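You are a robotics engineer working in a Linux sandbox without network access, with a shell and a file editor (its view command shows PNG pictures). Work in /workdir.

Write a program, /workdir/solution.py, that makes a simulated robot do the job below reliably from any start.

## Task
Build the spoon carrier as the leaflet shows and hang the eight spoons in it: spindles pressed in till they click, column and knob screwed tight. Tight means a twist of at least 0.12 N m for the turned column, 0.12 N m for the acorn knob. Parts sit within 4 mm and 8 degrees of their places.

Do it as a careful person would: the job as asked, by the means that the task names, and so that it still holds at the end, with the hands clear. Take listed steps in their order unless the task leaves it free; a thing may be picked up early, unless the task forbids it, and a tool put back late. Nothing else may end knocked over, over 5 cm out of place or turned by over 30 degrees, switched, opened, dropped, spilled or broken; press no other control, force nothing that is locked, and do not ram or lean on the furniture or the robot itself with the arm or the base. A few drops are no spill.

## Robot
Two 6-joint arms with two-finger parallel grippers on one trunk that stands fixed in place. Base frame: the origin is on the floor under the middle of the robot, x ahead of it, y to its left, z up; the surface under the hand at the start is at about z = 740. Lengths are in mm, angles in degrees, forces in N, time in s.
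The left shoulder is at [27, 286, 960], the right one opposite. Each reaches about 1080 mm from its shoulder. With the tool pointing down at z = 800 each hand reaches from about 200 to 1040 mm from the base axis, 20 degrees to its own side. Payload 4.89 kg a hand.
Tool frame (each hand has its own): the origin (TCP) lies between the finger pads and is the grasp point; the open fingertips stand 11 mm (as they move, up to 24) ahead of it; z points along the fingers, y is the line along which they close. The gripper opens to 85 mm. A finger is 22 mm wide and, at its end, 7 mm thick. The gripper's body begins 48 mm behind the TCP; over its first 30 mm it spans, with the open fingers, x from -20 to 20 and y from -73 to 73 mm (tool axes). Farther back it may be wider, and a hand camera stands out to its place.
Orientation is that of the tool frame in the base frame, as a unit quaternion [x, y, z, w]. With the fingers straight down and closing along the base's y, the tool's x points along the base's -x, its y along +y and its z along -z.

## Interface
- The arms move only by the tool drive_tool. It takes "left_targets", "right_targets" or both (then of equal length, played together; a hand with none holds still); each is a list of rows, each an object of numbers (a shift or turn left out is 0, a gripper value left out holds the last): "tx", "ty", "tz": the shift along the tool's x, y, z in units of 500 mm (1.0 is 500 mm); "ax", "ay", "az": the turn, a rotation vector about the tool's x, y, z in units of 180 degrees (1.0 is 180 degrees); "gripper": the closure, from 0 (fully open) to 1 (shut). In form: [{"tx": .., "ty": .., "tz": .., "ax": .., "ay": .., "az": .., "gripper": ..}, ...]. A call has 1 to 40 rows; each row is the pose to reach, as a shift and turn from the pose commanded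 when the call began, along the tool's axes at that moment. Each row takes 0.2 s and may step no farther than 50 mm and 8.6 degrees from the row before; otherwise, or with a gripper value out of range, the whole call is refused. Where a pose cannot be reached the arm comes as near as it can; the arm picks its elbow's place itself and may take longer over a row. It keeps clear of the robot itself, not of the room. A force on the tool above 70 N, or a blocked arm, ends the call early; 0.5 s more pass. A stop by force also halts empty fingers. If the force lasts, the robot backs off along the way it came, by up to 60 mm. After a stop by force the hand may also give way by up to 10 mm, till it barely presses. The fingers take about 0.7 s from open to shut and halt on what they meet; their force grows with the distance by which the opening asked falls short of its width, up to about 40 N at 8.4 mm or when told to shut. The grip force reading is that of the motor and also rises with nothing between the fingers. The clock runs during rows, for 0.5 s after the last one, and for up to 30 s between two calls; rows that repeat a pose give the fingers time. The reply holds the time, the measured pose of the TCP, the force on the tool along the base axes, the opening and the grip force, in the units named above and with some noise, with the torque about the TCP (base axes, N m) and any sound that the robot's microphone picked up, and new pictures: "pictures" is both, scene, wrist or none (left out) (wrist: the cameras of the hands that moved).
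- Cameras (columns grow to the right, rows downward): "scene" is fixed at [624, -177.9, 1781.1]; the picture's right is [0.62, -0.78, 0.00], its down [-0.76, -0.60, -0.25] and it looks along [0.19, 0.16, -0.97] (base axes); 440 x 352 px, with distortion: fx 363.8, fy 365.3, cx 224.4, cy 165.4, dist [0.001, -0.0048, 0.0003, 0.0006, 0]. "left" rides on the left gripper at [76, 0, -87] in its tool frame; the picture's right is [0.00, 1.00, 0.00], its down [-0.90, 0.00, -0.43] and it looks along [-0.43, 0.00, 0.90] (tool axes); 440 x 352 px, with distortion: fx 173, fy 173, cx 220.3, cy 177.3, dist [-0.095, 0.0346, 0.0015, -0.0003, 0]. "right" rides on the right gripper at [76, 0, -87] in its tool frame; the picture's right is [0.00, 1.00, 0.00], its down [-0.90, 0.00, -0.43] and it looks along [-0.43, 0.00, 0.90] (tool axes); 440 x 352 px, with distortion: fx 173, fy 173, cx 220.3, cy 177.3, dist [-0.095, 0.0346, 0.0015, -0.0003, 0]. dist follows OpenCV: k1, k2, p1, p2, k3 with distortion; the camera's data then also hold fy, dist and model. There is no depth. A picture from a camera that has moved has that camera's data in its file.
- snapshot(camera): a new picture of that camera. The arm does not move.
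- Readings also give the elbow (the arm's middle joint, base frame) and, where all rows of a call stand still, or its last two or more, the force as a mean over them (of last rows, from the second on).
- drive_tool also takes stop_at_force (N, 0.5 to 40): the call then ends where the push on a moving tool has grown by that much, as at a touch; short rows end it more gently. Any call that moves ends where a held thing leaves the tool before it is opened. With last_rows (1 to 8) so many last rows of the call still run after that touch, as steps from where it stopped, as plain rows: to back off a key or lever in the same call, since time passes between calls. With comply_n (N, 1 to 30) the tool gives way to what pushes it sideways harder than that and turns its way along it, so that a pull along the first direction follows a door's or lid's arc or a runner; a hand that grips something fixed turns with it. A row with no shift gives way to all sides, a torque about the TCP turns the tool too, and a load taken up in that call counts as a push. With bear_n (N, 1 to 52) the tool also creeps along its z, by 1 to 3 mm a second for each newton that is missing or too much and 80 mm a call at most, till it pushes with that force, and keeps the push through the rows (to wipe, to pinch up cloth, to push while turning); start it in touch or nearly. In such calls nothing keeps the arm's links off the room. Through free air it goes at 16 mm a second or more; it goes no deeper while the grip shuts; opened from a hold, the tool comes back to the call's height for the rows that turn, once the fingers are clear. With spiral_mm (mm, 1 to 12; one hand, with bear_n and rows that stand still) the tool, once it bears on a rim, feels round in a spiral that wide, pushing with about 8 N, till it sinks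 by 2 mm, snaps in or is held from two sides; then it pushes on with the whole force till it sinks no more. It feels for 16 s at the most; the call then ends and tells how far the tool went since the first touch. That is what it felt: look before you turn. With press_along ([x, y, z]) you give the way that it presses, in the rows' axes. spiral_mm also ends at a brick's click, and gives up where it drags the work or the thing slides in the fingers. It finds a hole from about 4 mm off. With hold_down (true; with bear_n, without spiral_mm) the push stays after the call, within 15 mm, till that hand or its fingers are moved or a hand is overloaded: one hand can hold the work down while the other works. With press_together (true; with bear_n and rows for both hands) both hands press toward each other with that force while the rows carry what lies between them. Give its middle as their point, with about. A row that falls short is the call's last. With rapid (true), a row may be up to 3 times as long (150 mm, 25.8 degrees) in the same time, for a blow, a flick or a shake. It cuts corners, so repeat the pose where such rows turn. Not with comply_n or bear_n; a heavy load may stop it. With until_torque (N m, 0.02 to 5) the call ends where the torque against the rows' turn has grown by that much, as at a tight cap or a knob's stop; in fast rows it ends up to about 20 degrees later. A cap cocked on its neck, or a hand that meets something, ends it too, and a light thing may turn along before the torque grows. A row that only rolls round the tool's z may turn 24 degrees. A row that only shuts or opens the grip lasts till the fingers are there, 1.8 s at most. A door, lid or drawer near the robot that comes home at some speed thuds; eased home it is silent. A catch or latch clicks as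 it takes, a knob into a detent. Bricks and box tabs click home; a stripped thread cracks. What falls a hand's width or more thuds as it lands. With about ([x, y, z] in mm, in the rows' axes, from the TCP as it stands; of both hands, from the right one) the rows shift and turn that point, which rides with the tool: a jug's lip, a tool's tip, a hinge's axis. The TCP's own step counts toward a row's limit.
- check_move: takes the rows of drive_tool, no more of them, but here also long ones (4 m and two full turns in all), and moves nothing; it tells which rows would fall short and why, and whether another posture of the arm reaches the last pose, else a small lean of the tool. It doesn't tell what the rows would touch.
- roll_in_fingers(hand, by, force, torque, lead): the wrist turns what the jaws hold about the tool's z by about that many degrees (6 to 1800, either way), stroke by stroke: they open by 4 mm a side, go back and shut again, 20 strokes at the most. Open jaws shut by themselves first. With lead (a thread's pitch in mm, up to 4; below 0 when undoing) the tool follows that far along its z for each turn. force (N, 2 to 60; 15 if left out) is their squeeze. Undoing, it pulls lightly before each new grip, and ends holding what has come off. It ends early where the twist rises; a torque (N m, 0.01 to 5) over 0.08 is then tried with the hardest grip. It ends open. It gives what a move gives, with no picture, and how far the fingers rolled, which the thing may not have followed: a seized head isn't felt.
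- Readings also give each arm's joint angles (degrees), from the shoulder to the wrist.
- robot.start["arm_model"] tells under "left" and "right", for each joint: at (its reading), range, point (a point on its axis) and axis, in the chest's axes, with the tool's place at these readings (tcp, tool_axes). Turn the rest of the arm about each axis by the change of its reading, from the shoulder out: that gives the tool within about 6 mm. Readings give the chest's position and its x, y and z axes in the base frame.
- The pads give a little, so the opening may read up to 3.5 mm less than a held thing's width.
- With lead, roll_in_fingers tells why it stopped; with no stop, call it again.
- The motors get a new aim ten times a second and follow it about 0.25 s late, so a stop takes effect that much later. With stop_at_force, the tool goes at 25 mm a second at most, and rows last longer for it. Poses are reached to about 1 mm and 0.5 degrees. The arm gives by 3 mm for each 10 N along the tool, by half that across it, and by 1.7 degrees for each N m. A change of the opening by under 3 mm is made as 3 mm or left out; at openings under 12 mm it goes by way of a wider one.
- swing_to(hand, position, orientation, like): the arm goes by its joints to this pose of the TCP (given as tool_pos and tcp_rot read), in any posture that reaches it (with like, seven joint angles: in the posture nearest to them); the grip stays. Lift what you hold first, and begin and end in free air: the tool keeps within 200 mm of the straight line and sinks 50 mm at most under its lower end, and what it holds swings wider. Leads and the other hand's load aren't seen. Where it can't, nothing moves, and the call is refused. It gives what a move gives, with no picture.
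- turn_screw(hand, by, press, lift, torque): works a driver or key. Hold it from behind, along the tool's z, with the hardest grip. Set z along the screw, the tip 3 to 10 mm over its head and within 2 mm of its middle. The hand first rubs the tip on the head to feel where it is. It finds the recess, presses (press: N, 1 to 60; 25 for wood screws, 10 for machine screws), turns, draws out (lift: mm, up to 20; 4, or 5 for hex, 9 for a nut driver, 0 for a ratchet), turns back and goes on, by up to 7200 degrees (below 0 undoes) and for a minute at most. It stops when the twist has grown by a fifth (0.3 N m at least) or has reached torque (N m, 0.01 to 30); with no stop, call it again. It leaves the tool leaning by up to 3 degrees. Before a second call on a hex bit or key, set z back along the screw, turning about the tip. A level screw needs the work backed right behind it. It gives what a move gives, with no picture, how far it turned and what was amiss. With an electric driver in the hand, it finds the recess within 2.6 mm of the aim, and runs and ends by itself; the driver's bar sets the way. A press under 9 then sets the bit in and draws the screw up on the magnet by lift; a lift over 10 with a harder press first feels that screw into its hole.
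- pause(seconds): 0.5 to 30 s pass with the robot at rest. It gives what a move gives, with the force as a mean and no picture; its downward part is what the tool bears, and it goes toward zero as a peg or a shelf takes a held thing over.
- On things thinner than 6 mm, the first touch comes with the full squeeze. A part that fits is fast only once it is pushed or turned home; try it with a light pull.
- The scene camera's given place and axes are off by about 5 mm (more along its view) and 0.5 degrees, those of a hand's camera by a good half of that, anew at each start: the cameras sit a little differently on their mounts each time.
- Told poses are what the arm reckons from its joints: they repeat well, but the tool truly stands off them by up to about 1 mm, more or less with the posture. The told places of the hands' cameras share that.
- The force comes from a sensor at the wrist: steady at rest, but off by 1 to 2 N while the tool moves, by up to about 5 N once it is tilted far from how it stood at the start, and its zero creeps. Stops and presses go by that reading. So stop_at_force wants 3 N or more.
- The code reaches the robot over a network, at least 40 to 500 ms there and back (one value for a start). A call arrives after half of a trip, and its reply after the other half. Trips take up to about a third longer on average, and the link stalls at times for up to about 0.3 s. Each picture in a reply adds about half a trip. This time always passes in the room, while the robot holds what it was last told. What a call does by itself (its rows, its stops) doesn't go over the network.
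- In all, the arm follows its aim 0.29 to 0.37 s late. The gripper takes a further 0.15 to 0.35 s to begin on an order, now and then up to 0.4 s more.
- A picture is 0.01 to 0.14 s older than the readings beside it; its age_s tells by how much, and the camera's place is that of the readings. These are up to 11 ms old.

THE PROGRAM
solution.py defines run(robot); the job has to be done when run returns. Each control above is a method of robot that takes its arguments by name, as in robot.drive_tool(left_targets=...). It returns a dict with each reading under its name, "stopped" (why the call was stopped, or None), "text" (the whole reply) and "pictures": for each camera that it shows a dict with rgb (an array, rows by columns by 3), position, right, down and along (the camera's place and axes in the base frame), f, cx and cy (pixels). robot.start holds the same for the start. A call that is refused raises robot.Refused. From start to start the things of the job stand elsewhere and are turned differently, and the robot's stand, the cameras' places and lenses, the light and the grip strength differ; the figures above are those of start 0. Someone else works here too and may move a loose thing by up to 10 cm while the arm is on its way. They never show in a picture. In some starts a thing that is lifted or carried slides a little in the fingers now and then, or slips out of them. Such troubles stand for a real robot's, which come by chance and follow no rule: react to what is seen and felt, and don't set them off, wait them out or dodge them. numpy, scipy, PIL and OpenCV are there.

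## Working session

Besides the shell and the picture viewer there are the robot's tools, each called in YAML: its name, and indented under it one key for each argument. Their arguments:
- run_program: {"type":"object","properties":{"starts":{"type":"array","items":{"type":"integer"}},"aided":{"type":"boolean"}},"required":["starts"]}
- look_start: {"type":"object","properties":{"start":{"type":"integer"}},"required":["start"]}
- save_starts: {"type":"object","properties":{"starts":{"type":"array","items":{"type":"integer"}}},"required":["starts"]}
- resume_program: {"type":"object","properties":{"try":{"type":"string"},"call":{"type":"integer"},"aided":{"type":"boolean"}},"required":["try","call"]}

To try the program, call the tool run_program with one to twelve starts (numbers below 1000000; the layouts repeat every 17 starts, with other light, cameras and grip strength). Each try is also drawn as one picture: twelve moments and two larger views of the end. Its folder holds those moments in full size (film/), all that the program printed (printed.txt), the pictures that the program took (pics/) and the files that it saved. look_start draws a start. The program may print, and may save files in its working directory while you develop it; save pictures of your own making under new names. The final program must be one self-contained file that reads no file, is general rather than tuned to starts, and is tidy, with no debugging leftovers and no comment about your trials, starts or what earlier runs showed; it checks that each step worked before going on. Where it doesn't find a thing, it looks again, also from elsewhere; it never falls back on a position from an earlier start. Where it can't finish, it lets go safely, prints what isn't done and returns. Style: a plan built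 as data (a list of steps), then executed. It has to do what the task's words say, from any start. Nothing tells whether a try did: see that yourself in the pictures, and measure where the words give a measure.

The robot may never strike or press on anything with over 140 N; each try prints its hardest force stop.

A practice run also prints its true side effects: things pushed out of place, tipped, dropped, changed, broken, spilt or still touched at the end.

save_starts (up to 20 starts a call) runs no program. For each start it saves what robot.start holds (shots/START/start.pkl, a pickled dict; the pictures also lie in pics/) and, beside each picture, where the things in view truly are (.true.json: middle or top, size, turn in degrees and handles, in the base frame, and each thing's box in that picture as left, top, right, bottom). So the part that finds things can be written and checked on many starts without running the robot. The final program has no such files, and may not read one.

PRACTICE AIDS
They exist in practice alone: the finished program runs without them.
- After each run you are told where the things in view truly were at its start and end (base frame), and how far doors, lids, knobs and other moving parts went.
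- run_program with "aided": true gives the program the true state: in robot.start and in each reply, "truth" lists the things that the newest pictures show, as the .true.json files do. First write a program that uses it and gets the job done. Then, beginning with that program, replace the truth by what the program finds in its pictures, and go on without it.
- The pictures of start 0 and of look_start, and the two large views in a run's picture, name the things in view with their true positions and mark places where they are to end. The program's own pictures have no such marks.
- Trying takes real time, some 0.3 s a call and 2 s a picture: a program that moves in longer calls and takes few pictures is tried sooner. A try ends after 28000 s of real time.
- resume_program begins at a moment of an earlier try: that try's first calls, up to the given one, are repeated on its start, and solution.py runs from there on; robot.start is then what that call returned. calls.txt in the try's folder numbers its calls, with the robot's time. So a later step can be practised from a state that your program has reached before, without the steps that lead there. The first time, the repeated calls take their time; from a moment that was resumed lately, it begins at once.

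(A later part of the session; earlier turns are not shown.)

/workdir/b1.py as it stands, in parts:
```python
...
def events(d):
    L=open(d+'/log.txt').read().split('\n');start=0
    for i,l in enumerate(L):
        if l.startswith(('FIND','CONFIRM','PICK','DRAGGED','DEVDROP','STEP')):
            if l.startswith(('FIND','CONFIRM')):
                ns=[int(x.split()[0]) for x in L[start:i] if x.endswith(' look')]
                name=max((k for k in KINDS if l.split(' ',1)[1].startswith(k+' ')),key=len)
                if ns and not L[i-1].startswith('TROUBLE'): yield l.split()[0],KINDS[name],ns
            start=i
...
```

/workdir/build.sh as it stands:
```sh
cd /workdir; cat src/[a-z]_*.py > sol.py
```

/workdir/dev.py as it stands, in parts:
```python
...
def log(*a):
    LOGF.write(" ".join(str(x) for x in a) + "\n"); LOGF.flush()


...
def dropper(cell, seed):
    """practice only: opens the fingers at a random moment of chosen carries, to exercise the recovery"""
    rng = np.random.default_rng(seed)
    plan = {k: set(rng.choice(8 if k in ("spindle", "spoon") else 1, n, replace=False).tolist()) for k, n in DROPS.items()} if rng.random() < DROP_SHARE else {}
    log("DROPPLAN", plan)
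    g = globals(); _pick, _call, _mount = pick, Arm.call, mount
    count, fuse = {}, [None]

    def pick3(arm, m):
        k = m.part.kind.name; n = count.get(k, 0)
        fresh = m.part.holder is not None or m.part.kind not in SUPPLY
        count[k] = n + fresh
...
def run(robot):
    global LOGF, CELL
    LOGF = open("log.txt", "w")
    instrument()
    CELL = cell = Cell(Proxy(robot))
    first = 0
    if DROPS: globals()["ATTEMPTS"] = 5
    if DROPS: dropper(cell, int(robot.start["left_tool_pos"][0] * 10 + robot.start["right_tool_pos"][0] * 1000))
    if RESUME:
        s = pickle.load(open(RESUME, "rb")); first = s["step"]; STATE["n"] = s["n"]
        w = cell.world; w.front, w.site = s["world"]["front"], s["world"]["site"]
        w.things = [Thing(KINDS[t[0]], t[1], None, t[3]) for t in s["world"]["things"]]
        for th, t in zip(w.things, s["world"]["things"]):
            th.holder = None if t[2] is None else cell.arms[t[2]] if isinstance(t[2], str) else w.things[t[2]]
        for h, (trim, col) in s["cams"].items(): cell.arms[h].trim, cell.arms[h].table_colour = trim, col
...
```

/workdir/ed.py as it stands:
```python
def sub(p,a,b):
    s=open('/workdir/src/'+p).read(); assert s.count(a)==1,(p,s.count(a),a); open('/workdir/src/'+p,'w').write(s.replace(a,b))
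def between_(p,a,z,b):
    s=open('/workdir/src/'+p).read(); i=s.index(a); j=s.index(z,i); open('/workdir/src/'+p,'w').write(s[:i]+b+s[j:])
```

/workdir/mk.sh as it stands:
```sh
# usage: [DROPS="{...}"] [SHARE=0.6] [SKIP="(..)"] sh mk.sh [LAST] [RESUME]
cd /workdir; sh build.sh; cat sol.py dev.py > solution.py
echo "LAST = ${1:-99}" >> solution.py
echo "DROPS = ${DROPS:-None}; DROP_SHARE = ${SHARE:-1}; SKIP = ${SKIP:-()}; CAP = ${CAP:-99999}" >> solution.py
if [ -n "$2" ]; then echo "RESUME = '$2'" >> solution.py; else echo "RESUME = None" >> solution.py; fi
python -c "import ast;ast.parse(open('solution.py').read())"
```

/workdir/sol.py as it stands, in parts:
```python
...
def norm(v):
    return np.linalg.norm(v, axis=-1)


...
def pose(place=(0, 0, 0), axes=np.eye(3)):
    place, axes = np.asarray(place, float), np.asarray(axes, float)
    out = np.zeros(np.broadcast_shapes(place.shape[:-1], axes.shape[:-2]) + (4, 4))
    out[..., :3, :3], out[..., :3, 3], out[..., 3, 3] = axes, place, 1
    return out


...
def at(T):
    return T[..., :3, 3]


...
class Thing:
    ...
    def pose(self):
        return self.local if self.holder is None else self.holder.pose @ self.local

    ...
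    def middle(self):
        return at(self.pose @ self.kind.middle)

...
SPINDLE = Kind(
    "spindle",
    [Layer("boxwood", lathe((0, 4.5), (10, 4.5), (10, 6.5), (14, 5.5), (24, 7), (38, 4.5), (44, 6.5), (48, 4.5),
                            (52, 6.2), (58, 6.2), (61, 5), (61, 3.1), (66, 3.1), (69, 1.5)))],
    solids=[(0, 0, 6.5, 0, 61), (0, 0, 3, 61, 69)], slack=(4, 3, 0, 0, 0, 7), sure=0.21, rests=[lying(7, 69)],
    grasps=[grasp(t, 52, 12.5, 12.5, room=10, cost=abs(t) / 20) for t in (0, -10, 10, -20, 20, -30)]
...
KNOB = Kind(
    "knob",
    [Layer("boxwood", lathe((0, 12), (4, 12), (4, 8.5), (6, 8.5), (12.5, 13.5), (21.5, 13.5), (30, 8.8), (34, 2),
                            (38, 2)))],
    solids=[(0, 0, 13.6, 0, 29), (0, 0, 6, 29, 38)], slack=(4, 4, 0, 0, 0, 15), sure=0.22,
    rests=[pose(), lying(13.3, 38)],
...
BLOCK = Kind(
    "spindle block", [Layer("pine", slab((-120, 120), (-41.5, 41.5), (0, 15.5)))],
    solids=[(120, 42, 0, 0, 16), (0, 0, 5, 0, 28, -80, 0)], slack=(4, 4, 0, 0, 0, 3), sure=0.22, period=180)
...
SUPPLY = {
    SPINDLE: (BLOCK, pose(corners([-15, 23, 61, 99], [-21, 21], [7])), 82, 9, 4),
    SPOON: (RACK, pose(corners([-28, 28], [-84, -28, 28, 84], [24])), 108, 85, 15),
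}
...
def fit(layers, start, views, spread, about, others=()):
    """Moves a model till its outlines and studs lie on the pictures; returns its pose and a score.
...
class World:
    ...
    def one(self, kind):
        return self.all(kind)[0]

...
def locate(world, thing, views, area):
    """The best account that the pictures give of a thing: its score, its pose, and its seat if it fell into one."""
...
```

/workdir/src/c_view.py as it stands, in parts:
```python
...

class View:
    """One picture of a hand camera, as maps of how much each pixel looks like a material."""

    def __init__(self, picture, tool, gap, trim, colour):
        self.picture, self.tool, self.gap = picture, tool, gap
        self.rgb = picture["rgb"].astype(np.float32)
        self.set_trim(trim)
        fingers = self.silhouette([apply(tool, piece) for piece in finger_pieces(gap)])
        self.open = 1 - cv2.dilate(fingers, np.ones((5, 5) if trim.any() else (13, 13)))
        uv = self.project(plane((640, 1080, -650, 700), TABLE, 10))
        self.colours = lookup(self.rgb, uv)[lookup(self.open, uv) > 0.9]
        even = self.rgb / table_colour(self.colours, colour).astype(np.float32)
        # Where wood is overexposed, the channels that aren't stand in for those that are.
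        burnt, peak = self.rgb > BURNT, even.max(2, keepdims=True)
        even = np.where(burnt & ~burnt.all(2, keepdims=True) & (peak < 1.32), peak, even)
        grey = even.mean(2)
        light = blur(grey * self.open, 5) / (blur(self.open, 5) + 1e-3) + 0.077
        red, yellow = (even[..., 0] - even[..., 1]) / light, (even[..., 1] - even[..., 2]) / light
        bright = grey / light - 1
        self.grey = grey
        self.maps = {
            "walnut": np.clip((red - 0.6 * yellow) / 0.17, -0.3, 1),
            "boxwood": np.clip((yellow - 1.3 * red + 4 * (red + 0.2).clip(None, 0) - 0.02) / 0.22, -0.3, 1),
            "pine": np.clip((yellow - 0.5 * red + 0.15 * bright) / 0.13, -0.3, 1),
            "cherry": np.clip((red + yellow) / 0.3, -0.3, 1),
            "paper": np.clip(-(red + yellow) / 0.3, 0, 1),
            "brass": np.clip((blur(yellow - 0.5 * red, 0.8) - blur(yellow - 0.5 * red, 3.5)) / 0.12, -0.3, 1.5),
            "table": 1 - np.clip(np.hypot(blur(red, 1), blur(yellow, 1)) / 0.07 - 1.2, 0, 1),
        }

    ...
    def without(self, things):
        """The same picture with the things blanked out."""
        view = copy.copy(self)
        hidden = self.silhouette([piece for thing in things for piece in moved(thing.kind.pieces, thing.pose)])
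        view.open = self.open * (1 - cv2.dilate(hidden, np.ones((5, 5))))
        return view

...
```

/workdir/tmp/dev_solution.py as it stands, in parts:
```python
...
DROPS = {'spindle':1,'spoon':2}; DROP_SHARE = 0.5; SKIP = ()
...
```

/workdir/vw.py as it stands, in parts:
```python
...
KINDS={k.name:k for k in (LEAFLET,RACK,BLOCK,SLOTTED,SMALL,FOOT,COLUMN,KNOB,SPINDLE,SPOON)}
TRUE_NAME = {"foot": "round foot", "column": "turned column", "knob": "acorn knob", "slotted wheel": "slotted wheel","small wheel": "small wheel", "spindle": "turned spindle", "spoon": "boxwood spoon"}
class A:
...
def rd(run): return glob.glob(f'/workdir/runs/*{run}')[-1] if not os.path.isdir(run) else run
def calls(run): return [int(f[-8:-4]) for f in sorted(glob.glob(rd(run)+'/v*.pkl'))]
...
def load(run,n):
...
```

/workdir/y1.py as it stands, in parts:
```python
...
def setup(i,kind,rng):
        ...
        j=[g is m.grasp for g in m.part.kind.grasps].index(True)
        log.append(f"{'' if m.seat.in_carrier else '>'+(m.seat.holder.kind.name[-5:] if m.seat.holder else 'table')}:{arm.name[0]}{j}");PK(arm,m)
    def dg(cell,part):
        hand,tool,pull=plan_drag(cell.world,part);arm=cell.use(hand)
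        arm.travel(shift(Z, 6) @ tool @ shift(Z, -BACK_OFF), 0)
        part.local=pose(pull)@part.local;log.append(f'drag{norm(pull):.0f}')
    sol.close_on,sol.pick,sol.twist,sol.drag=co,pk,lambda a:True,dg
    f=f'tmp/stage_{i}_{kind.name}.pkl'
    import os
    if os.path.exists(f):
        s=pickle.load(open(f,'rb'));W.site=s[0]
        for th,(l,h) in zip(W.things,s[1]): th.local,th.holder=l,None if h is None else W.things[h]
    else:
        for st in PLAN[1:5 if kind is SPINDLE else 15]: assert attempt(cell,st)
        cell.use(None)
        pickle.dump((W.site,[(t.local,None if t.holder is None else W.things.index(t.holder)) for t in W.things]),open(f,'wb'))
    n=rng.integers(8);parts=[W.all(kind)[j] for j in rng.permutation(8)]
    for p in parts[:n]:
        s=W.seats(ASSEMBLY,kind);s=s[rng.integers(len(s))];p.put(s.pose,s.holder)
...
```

View /workdir/tmp/m.png

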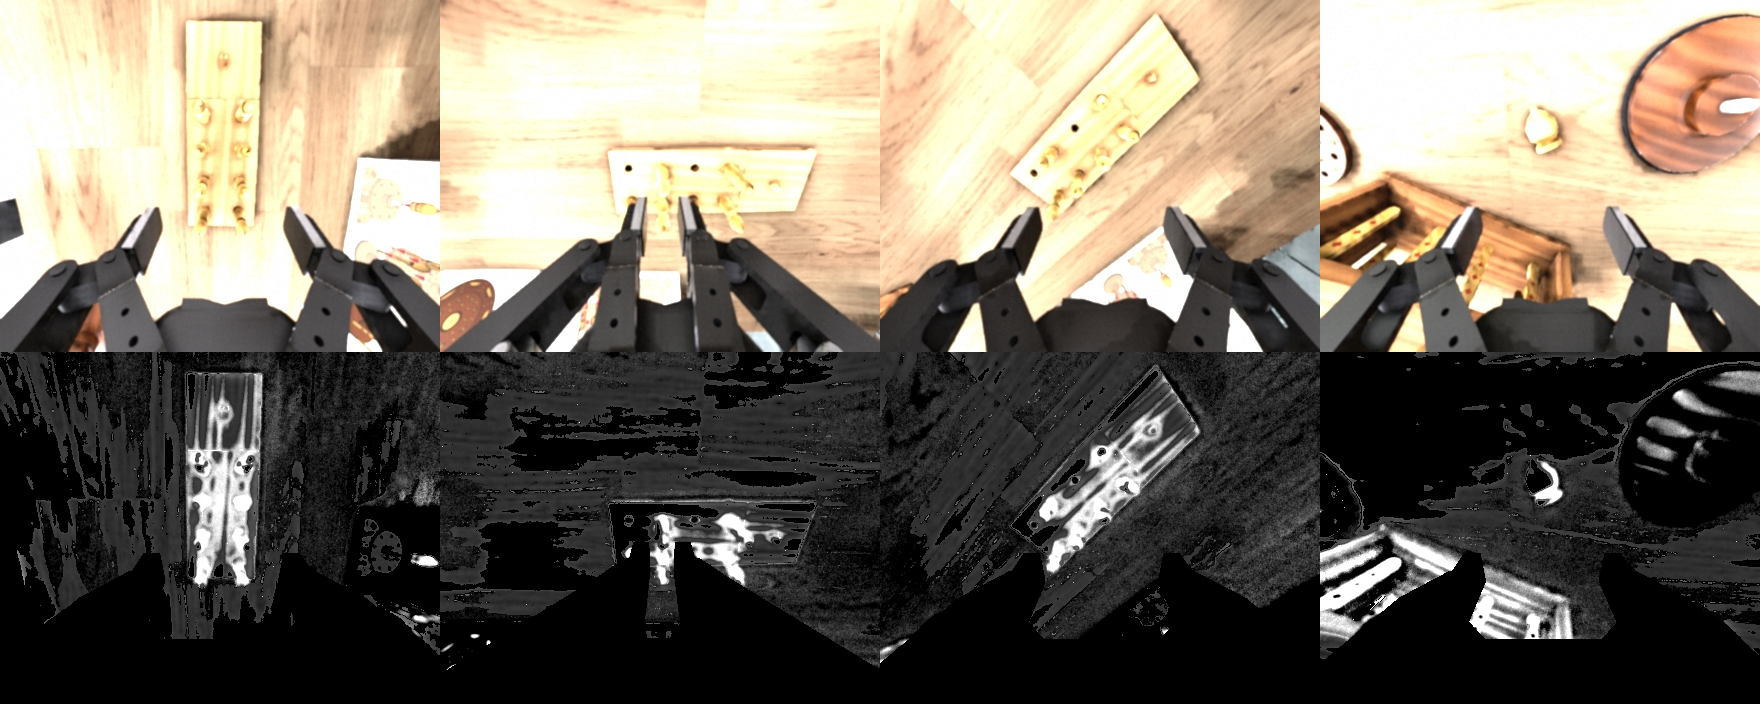

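```bash
cd /workdir; export OMP_NUM_THREADS=1; cat > /tmp/e1.py <<'E'
from ed import *
sub('c_view.py','''        # Where wood is overexposed, the channels that aren't stand in for those that are.
''','''        # Where wood is overexposed, its other channels stand in; the yellow woods are the first to lose their green.
''')
sub('c_view.py','(peak < 1.32), peak, even)','(peak < 1.32), peak + BOOST * burnt[..., 1:2], even)')
sub('c_view.py','class View:','import os\nBOOST=np.float32(os.environ.get("BOOST",0.1))\nclass View:')
E
PYTHONPATH=. python /tmp/e1.py; sh build.sh; cat > b2.py <<'E'
from b1 import *
d=rd('040_start112');L=open(d+'/log.txt').read().split('\n')
ns=[n for n in calls(d) if n>203][:60]
out=[];ref=None
w=load(d,240)[1];th=w.one(BLOCK)
kids=[t for t in load(d,206)[0].truth if t['name']=='turned spindle']
def err(T): return min((at(T@SUPPLY[SPINDLE][1]@SPINDLE.middle)-kids[0]['centre']),key=norm)[:2]
vs=[load(d,n)[0] for n in ns]
vs=[v for v in vs if v.eye[2]<1040 and norm((v.eye-th.middle)[:2])<220 and v.hand=='left']
r=[]
for a,b in list(zip(vs,vs[1:]))[::2][:10]:
    s,T,_=locate(w,th,[a,b],np.repeat(th.middle[:2],2)+(-140,140,-140,140)); r.append(f'{s:.2f}/{norm(err(T)):.1f}')
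print(*r)
print(*[f"{fit(BLOCK.layers,th.pose,[v],(1.5,1.5,0,0,0,1.5),pose(th.middle),w.without(th))[1]:.2f}" for v in vs[:20]])
w=load(d,56)[1];th=w.one(KNOB);vs=[load(d,n)[0] for n in calls(d) if 54<n<66];r=[]
for a,b in zip(vs,vs[1:]):
    s,T,_=locate(w,th,[a,b],np.repeat(th.middle[:2],2)+(-140,140,-140,140)); r.append(f'{s:.2f}/{norm(at(T@KNOB.middle)-(709,-126,753)):.1f}')
print(*r)
E
for b in 0 0.1; do BOOST=$b python b2.py > tmp/o$b & done; wait; for b in 0.16 0.24; do BOOST=$b python b2.py > tmp/o$b & done; wait; tail tmp/o0 tmp/o0.1 tmp/o0.16 tmp/o0.24
```

```text
==> tmp/o0 <==

==> tmp/o0.1 <==

==> tmp/o0.16 <==

==> tmp/o0.24 <==Traceback (most recent call last):
  File "/workdir/b2.py", line 5, in <module>
    w=load(d,240)[1];th=w.one(BLOCK)
      ~~~~^^^^^^^
  File "/workdir/vw.py", line 19, in load
    d=pickle.load(open(f'{rd(run)}/v{n:04d}.pkl','rb'));pic=dict(d['pic'],rgb=cv2.imdecode(d['png'],1))
                  ~~~~^^^^^^^^^^^^^^^^^^^^^^^^^^^^^^^^
FileNotFoundError: [Errno 2] No such file or directory: '/workdir/runs/040_start112/v0240.pkl'
Traceback (most recent call last):
  File "/workdir/b2.py", line 5, in <module>
    w=load(d,240)[1];th=w.one(BLOCK)
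      ~~~~^^^^^^^
  File "/workdir/vw.py", line 19, in load
    d=pickle.load(open(f'{rd(run)}/v{n:04d}.pkl','rb'));pic=dict(d['pic'],rgb=cv2.imdecode(d['png'],1))
                  ~~~~^^^^^^^^^^^^^^^^^^^^^^^^^^^^^^^^
FileNotFoundError: [Errno 2] No such file or directory: '/workdir/runs/040_start112/v0240.pkl'
Traceback (most recent call last):
  File "/workdir/b2.py", line 5, in <module>
    w=load(d,240)[1];th=w.one(BLOCK)
      ~~~~^^^^^^^
  File "/workdir/vw.py", line 19, in load
    d=pickle.load(open(f'{rd(run)}/v{n:04d}.pkl','rb'));pic=dict(d['pic'],rgb=cv2.imdecode(d['png'],1))
                  ~~~~^^^^^^^^^^^^^^^^^^^^^^^^^^^^^^^^
FileNotFoundError: [Errno 2] No such file or directory: '/workdir/runs/040_start112/v0240.pkl'
Traceback (most recent call last):
  File "/workdir/b2.py", line 5, in <module>
    w=load(d,240)[1];th=w.one(BLOCK)
      ~~~~^^^^^^^
  File "/workdir/vw.py", line 19, in load
    d=pickle.load(open(f'{rd(run)}/v{n:04d}.pkl','rb'));pic=dict(d['pic'],rgb=cv2.imdecode(d['png'],1))
                  ~~~~^^^^^^^^^^^^^^^^^^^^^^^^^^^^^^^^
FileNotFoundError: [Errno 2] No such file or directory: '/workdir/runs/040_start112/v0240.pkl'
```

```bash
cd /workdir; export OMP_NUM_THREADS=1; sed -i 's/load(d,240)/load(d,ns[8])/; s/load(d,206)/load(d,ns[0])/; s/load(d,56)/load(d,[n for n in calls(d) if n>54][0])/' b2.py
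for b in 0 0.1; do BOOST=$b python b2.py > tmp/o$b 2>&1 & done; wait; for b in 0.16 0.24; do BOOST=$b python b2.py > tmp/o$b 2>&1 & done; wait; tail -n 4 tmp/o0 tmp/o0.1 tmp/o0.16 tmp/o0.24
```

```text
==> tmp/o0 <==
0.25/2.7 0.26/12.9 0.12/26.5 0.09/21.5 0.22/6.2 0.12/27.5 0.06/13.4 0.22/4.9 0.12/18.8 0.18/4.4
0.20 0.33 0.29 0.23 0.28 0.17 0.15 0.06 0.21 0.27 0.12 0.02 0.06 0.09 0.24 0.24 0.06 0.15 0.18 0.20
0.14/144.8 0.14/149.5 0.14/2.0 0.14/5.4

==> tmp/o0.1 <==
0.47/1.1 0.53/0.7 0.37/2.2 0.51/1.4 0.37/3.9 0.40/8.5 0.33/12.2 0.37/3.1 0.52/1.2 0.40/1.9
0.55 0.45 0.57 0.50 0.47 0.36 0.54 0.49 0.33 0.41 0.51 0.32 0.44 0.30 0.37 0.38 0.53 0.53 0.48 0.36
0.19/1.0 0.24/0.8 0.23/1.5 0.21/4.7

==> tmp/o0.16 <==
0.53/1.0 0.59/0.7 0.41/2.2 0.61/1.4 0.39/3.8 0.48/8.5 0.41/5.1 0.41/2.9 0.62/1.1 0.46/1.8
0.63 0.47 0.62 0.57 0.52 0.42 0.63 0.60 0.36 0.43 0.59 0.40 0.54 0.35 0.39 0.44 0.62 0.61 0.56 0.39
0.24/1.3 0.28/1.2 0.24/1.5 0.24/1.6

==> tmp/o0.24 <==
0.54/1.0 0.59/0.7 0.40/2.2 0.63/1.4 0.39/3.8 0.49/8.4 0.41/4.8 0.41/2.9 0.63/1.1 0.47/1.7
0.65 0.46 0.63 0.58 0.51 0.42 0.64 0.62 0.36 0.43 0.60 0.42 0.56 0.35 0.39 0.44 0.64 0.62 0.57 0.40
0.29/1.8 0.33/1.7 0.25/1.3 0.27/1.5
```

```bash
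cd /workdir; export OMP_NUM_THREADS=1; cat > /tmp/e1.py <<'E'
from ed import *
sub('c_view.py','peak + BOOST * burnt[..., 1:2], even)','peak + np.float32(0.2) * burnt[..., 1:2], even)')
sub('c_view.py','import os\nBOOST=np.float32(os.environ.get("BOOST",0.1))\n','')
E
PYTHONPATH=. python /tmp/e1.py; sh build.sh; (python b1.py '029_start7[0-3]' bright | grep -v plain > tmp/o1 2>&1) & (GAIN=230,230,230 python x1.py 028_start68 034_start113 033_start95;  python x1.py 040_start112 040_start5066 040_start5096) > tmp/o2 2>&1; wait; cat tmp/o1 tmp/o2; grep -B12 -A3 "out of reach" runs/040_start5096/log.txt | cut -c1-170
```

```text
CONF column        bright  n  5 margin min 1.51 med 2.15  dev med 0.6 max 1.1  deg med 0.1 max 1.0 []
CONF foot          bright  n  7 margin min 2.12 med 2.41  dev med 0.2 max 0.7  deg med 0.0 max 0.0 []
CONF knob          bright  n  7 margin min 1.32 med 2.22  dev med 0.9 max 2.7  deg med 0.7 max 2.0 []
CONF slotted wheel bright  n 26 margin min 0.69 med 2.63  dev med 0.3 max 1.4  deg med 0.1 max 1.5 [('71', 432)]
CONF small wheel   bright  n  5 margin min 3.29 med 3.65  dev med 0.3 max 0.6  deg med 0.6 max 0.7 []
CONF spindle block bright  n 19 margin min 1.44 med 2.80  dev med 0.8 max 3.2  deg med 0.1 max 4.2 [('73', 276)]
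CONF spoon rack    bright  n 16 margin min 1.54 med 1.93  dev med 1.1 max 4.5  deg med 1.0 max 3.8 [('70', 389), ('72', 344), ('73', 374)]
FIND column        bright  n  5 margin min 1.63 med 1.96  dev med 0.3 max 1.6  deg med 0.4 max 0.8 []
FIND foot          bright  n 11 margin min 1.57 med 1.98  dev med 0.1 max 0.5  deg med 0.0 max 0.0 []
FIND knob          bright  n  7 margin min 0.92 med 1.96  dev med 0.8 max 129.7  deg med 1.2 max 118.1 [('72', 256)]
FIND slotted wheel bright  n 14 margin min 1.88 med 2.39  dev med 0.2 max 0.7  deg med 0.1 max 0.4 []
FIND small wheel   bright  n  5 margin min 2.38 med 2.82  dev med 0.2 max 0.4  deg med 0.2 max 0.4 []
FIND spindle block bright  n  5 margin min 1.52 med 2.34  dev med 0.3 max 1.7  deg med 0.0 max 1.0 []
FIND spoon rack    bright  n  7 margin min 1.34 med 1.91  dev med 0.1 max 4.9  deg med 0.1 max 2.3 [('70', 387)]
028_start68 slott 1 small 1 foot 0 colum 2 knob 3 spind 1 spoon 2 [291. 225. 170.] [-0.3 -0.4  2.2  0.9  1.2 -0.1] [298. 221. 166.] [-0.1  3.3  0.7  0.4 -1.4 -2.3]
knob 0.32 True; spindle block 0.54 True; spoon 0.08 True; spindle 0.3 True; slotted wheel 0.62 True; 
034_start113 slott 1 small 0 foot 2 colum 2 knob 1 spind 1 spoon 5 [278. 227. 179.] [ 2.1  2.  -4.1 -2.2 -0.9 -0.7] [271. 229. 180.] [-0.   1.2  3.   3.  -0.2 -0.2]
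033_start95 slott 0 small 1 foot 1 colum 1 knob 5 spind 1 spoon 1 [293. 226. 166.] [ 2.5  1.6 -3.4 -2.8 -0.  -1. ] [280. 226. 178.] [ 1.   1.6 -3.7 -0.9 -0.2 -0.7]
040_start112 slott 0 small 1 foot 1 colum 2 knob 1 spind 1 spoon 1 [280. 226. 180.] [-1.2 -0.5  3.2 -1.1 -0.6  0. ] [138. 129. 107.] [ 0.5  0.8  1.  -3.5  0.1  1.6]
knob 0.27 True; spindle block 0.55 True; spoon 0.09 True; spindle 0.49 True; slotted wheel 0.57 True; 
040_start5066 slott 1 small 1 foot 1 colum 1 knob 2 spind 1 spoon 2 [165. 141. 111.] [ 1.8  0.1 -4.4 -1.6  1.6 -4.5] [198. 170. 137.] [ 1.   1.2  1.9  0.5 -0.1  2.1]
040_start5096 slott 2 small 0 foot 1 colum 8 knob 1 spind 1 spoon 1 [69. 59. 49.] [ 1.1 -0.8  2.5  0.1  0.4  0.6] [155. 135. 116.] [ 4.7 -3.3 -3.9  3.3  0.5 -0.3]
  353 1082s r drive 1  [856.1 -92.3 883.6] lean5 F [0.8 0.6 0.3] Tz0.01 gap 30.8
  354 1085s r drive 9  [855.7 -92.4 991.8] lean5 F [ 1.1  0.6 -1.2] Tz-0.01 gap 30.8
  355 1090s r drive 21  [ 772.7   29.3 1009.9] lean4 F [ 1.1  0.2 -0.2] Tz0.00 gap 30.8
  356 1093s r drive 9  [ 760.1   61.8 1004.2] lean6 F [0.3 0.3 0.3] Tz0.01 gap 30.8
  357 look
CONFIRM slotted wheel [0.69] moved [ 0.4 -0.2  0. ] 0.2deg err [1.4 0.1 0.5] tilt 0/0 dyaw -0.1
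  358 1094s r drive 2  [ 761.7   60.9 1004.2] lean5 F [0.1 0.5 0. ] Tz0.01 gap 30.8
  359 1096s r drive 2  [761.1  61.1 994.9] lean6 F [ 0.8  0.4 -0.2] Tz0.02 gap 30.8
  360 1101s r drive 21 {'stop_at_force': 4} [760.3  61.  935.3] lean6 F [ 1.3  0.5 -1. ] Tz0.02 gap 30.8
  361 1103s r drive 16 {'stop_at_force': 4} [761.9  61.4 921.5] lean6 F [ 0.5  0.7 -0.5] Tz0.04 gap 30.8 STOP stopped in row 7 (right hand): the force on the tool changed
SETTLE False [ 0.8  0.  23.4]
  362 1105s r drive 7  [ 760.6   61.  1004.4] lean6 F [ 0.2  0.2 -1.1] Tz0.00 gap 30.8
TROUBLE a pose is out of reach < run attempt mount carry place travel route
  363 1110s r drive 21  [ 829.8  -49.2 1008.2] lean3 F [ 0.7  0.6 -0.1] Tz-0.01 gap 30.8
  364 1113s r drive 9  [855.8 -92.  991.3] lean5 F [ 0.3  1.7 -1. ] Tz-0.03 gap 30.8
  365 look
```

```bash
cd /workdir; export OMP_NUM_THREADS=1; python - <<'E'
s=open('dev.py').read()
s=s.replace('''plan = {k: set(rng.choice(8 if k in ("spindle", "spoon") else 1, n, replace=False).tolist()) for k, n in DROPS.items()}''','''plan = {k: set(rng.choice(8 if k in ("spindle", "spoon") else 1, n, replace=False).tolist()) if n >= 1 else set(np.flatnonzero(rng.random(2) < (n, n / 2)).tolist()) for k, n in DROPS.items()}''')
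s=s.replace('if DROPS: globals()["ATTEMPTS"] = 5','if DROPS: globals()["ATTEMPTS"] = 6')
open('dev.py','w').write(s)
E
DROPS="{'foot':.7,'column':.7,'slotted wheel':.7,'small wheel':.7,'knob':.7}" CAP=2600 sh mk.sh 14; python sigcheck.py | grep -v " top$"
```

```text
long line 251
```

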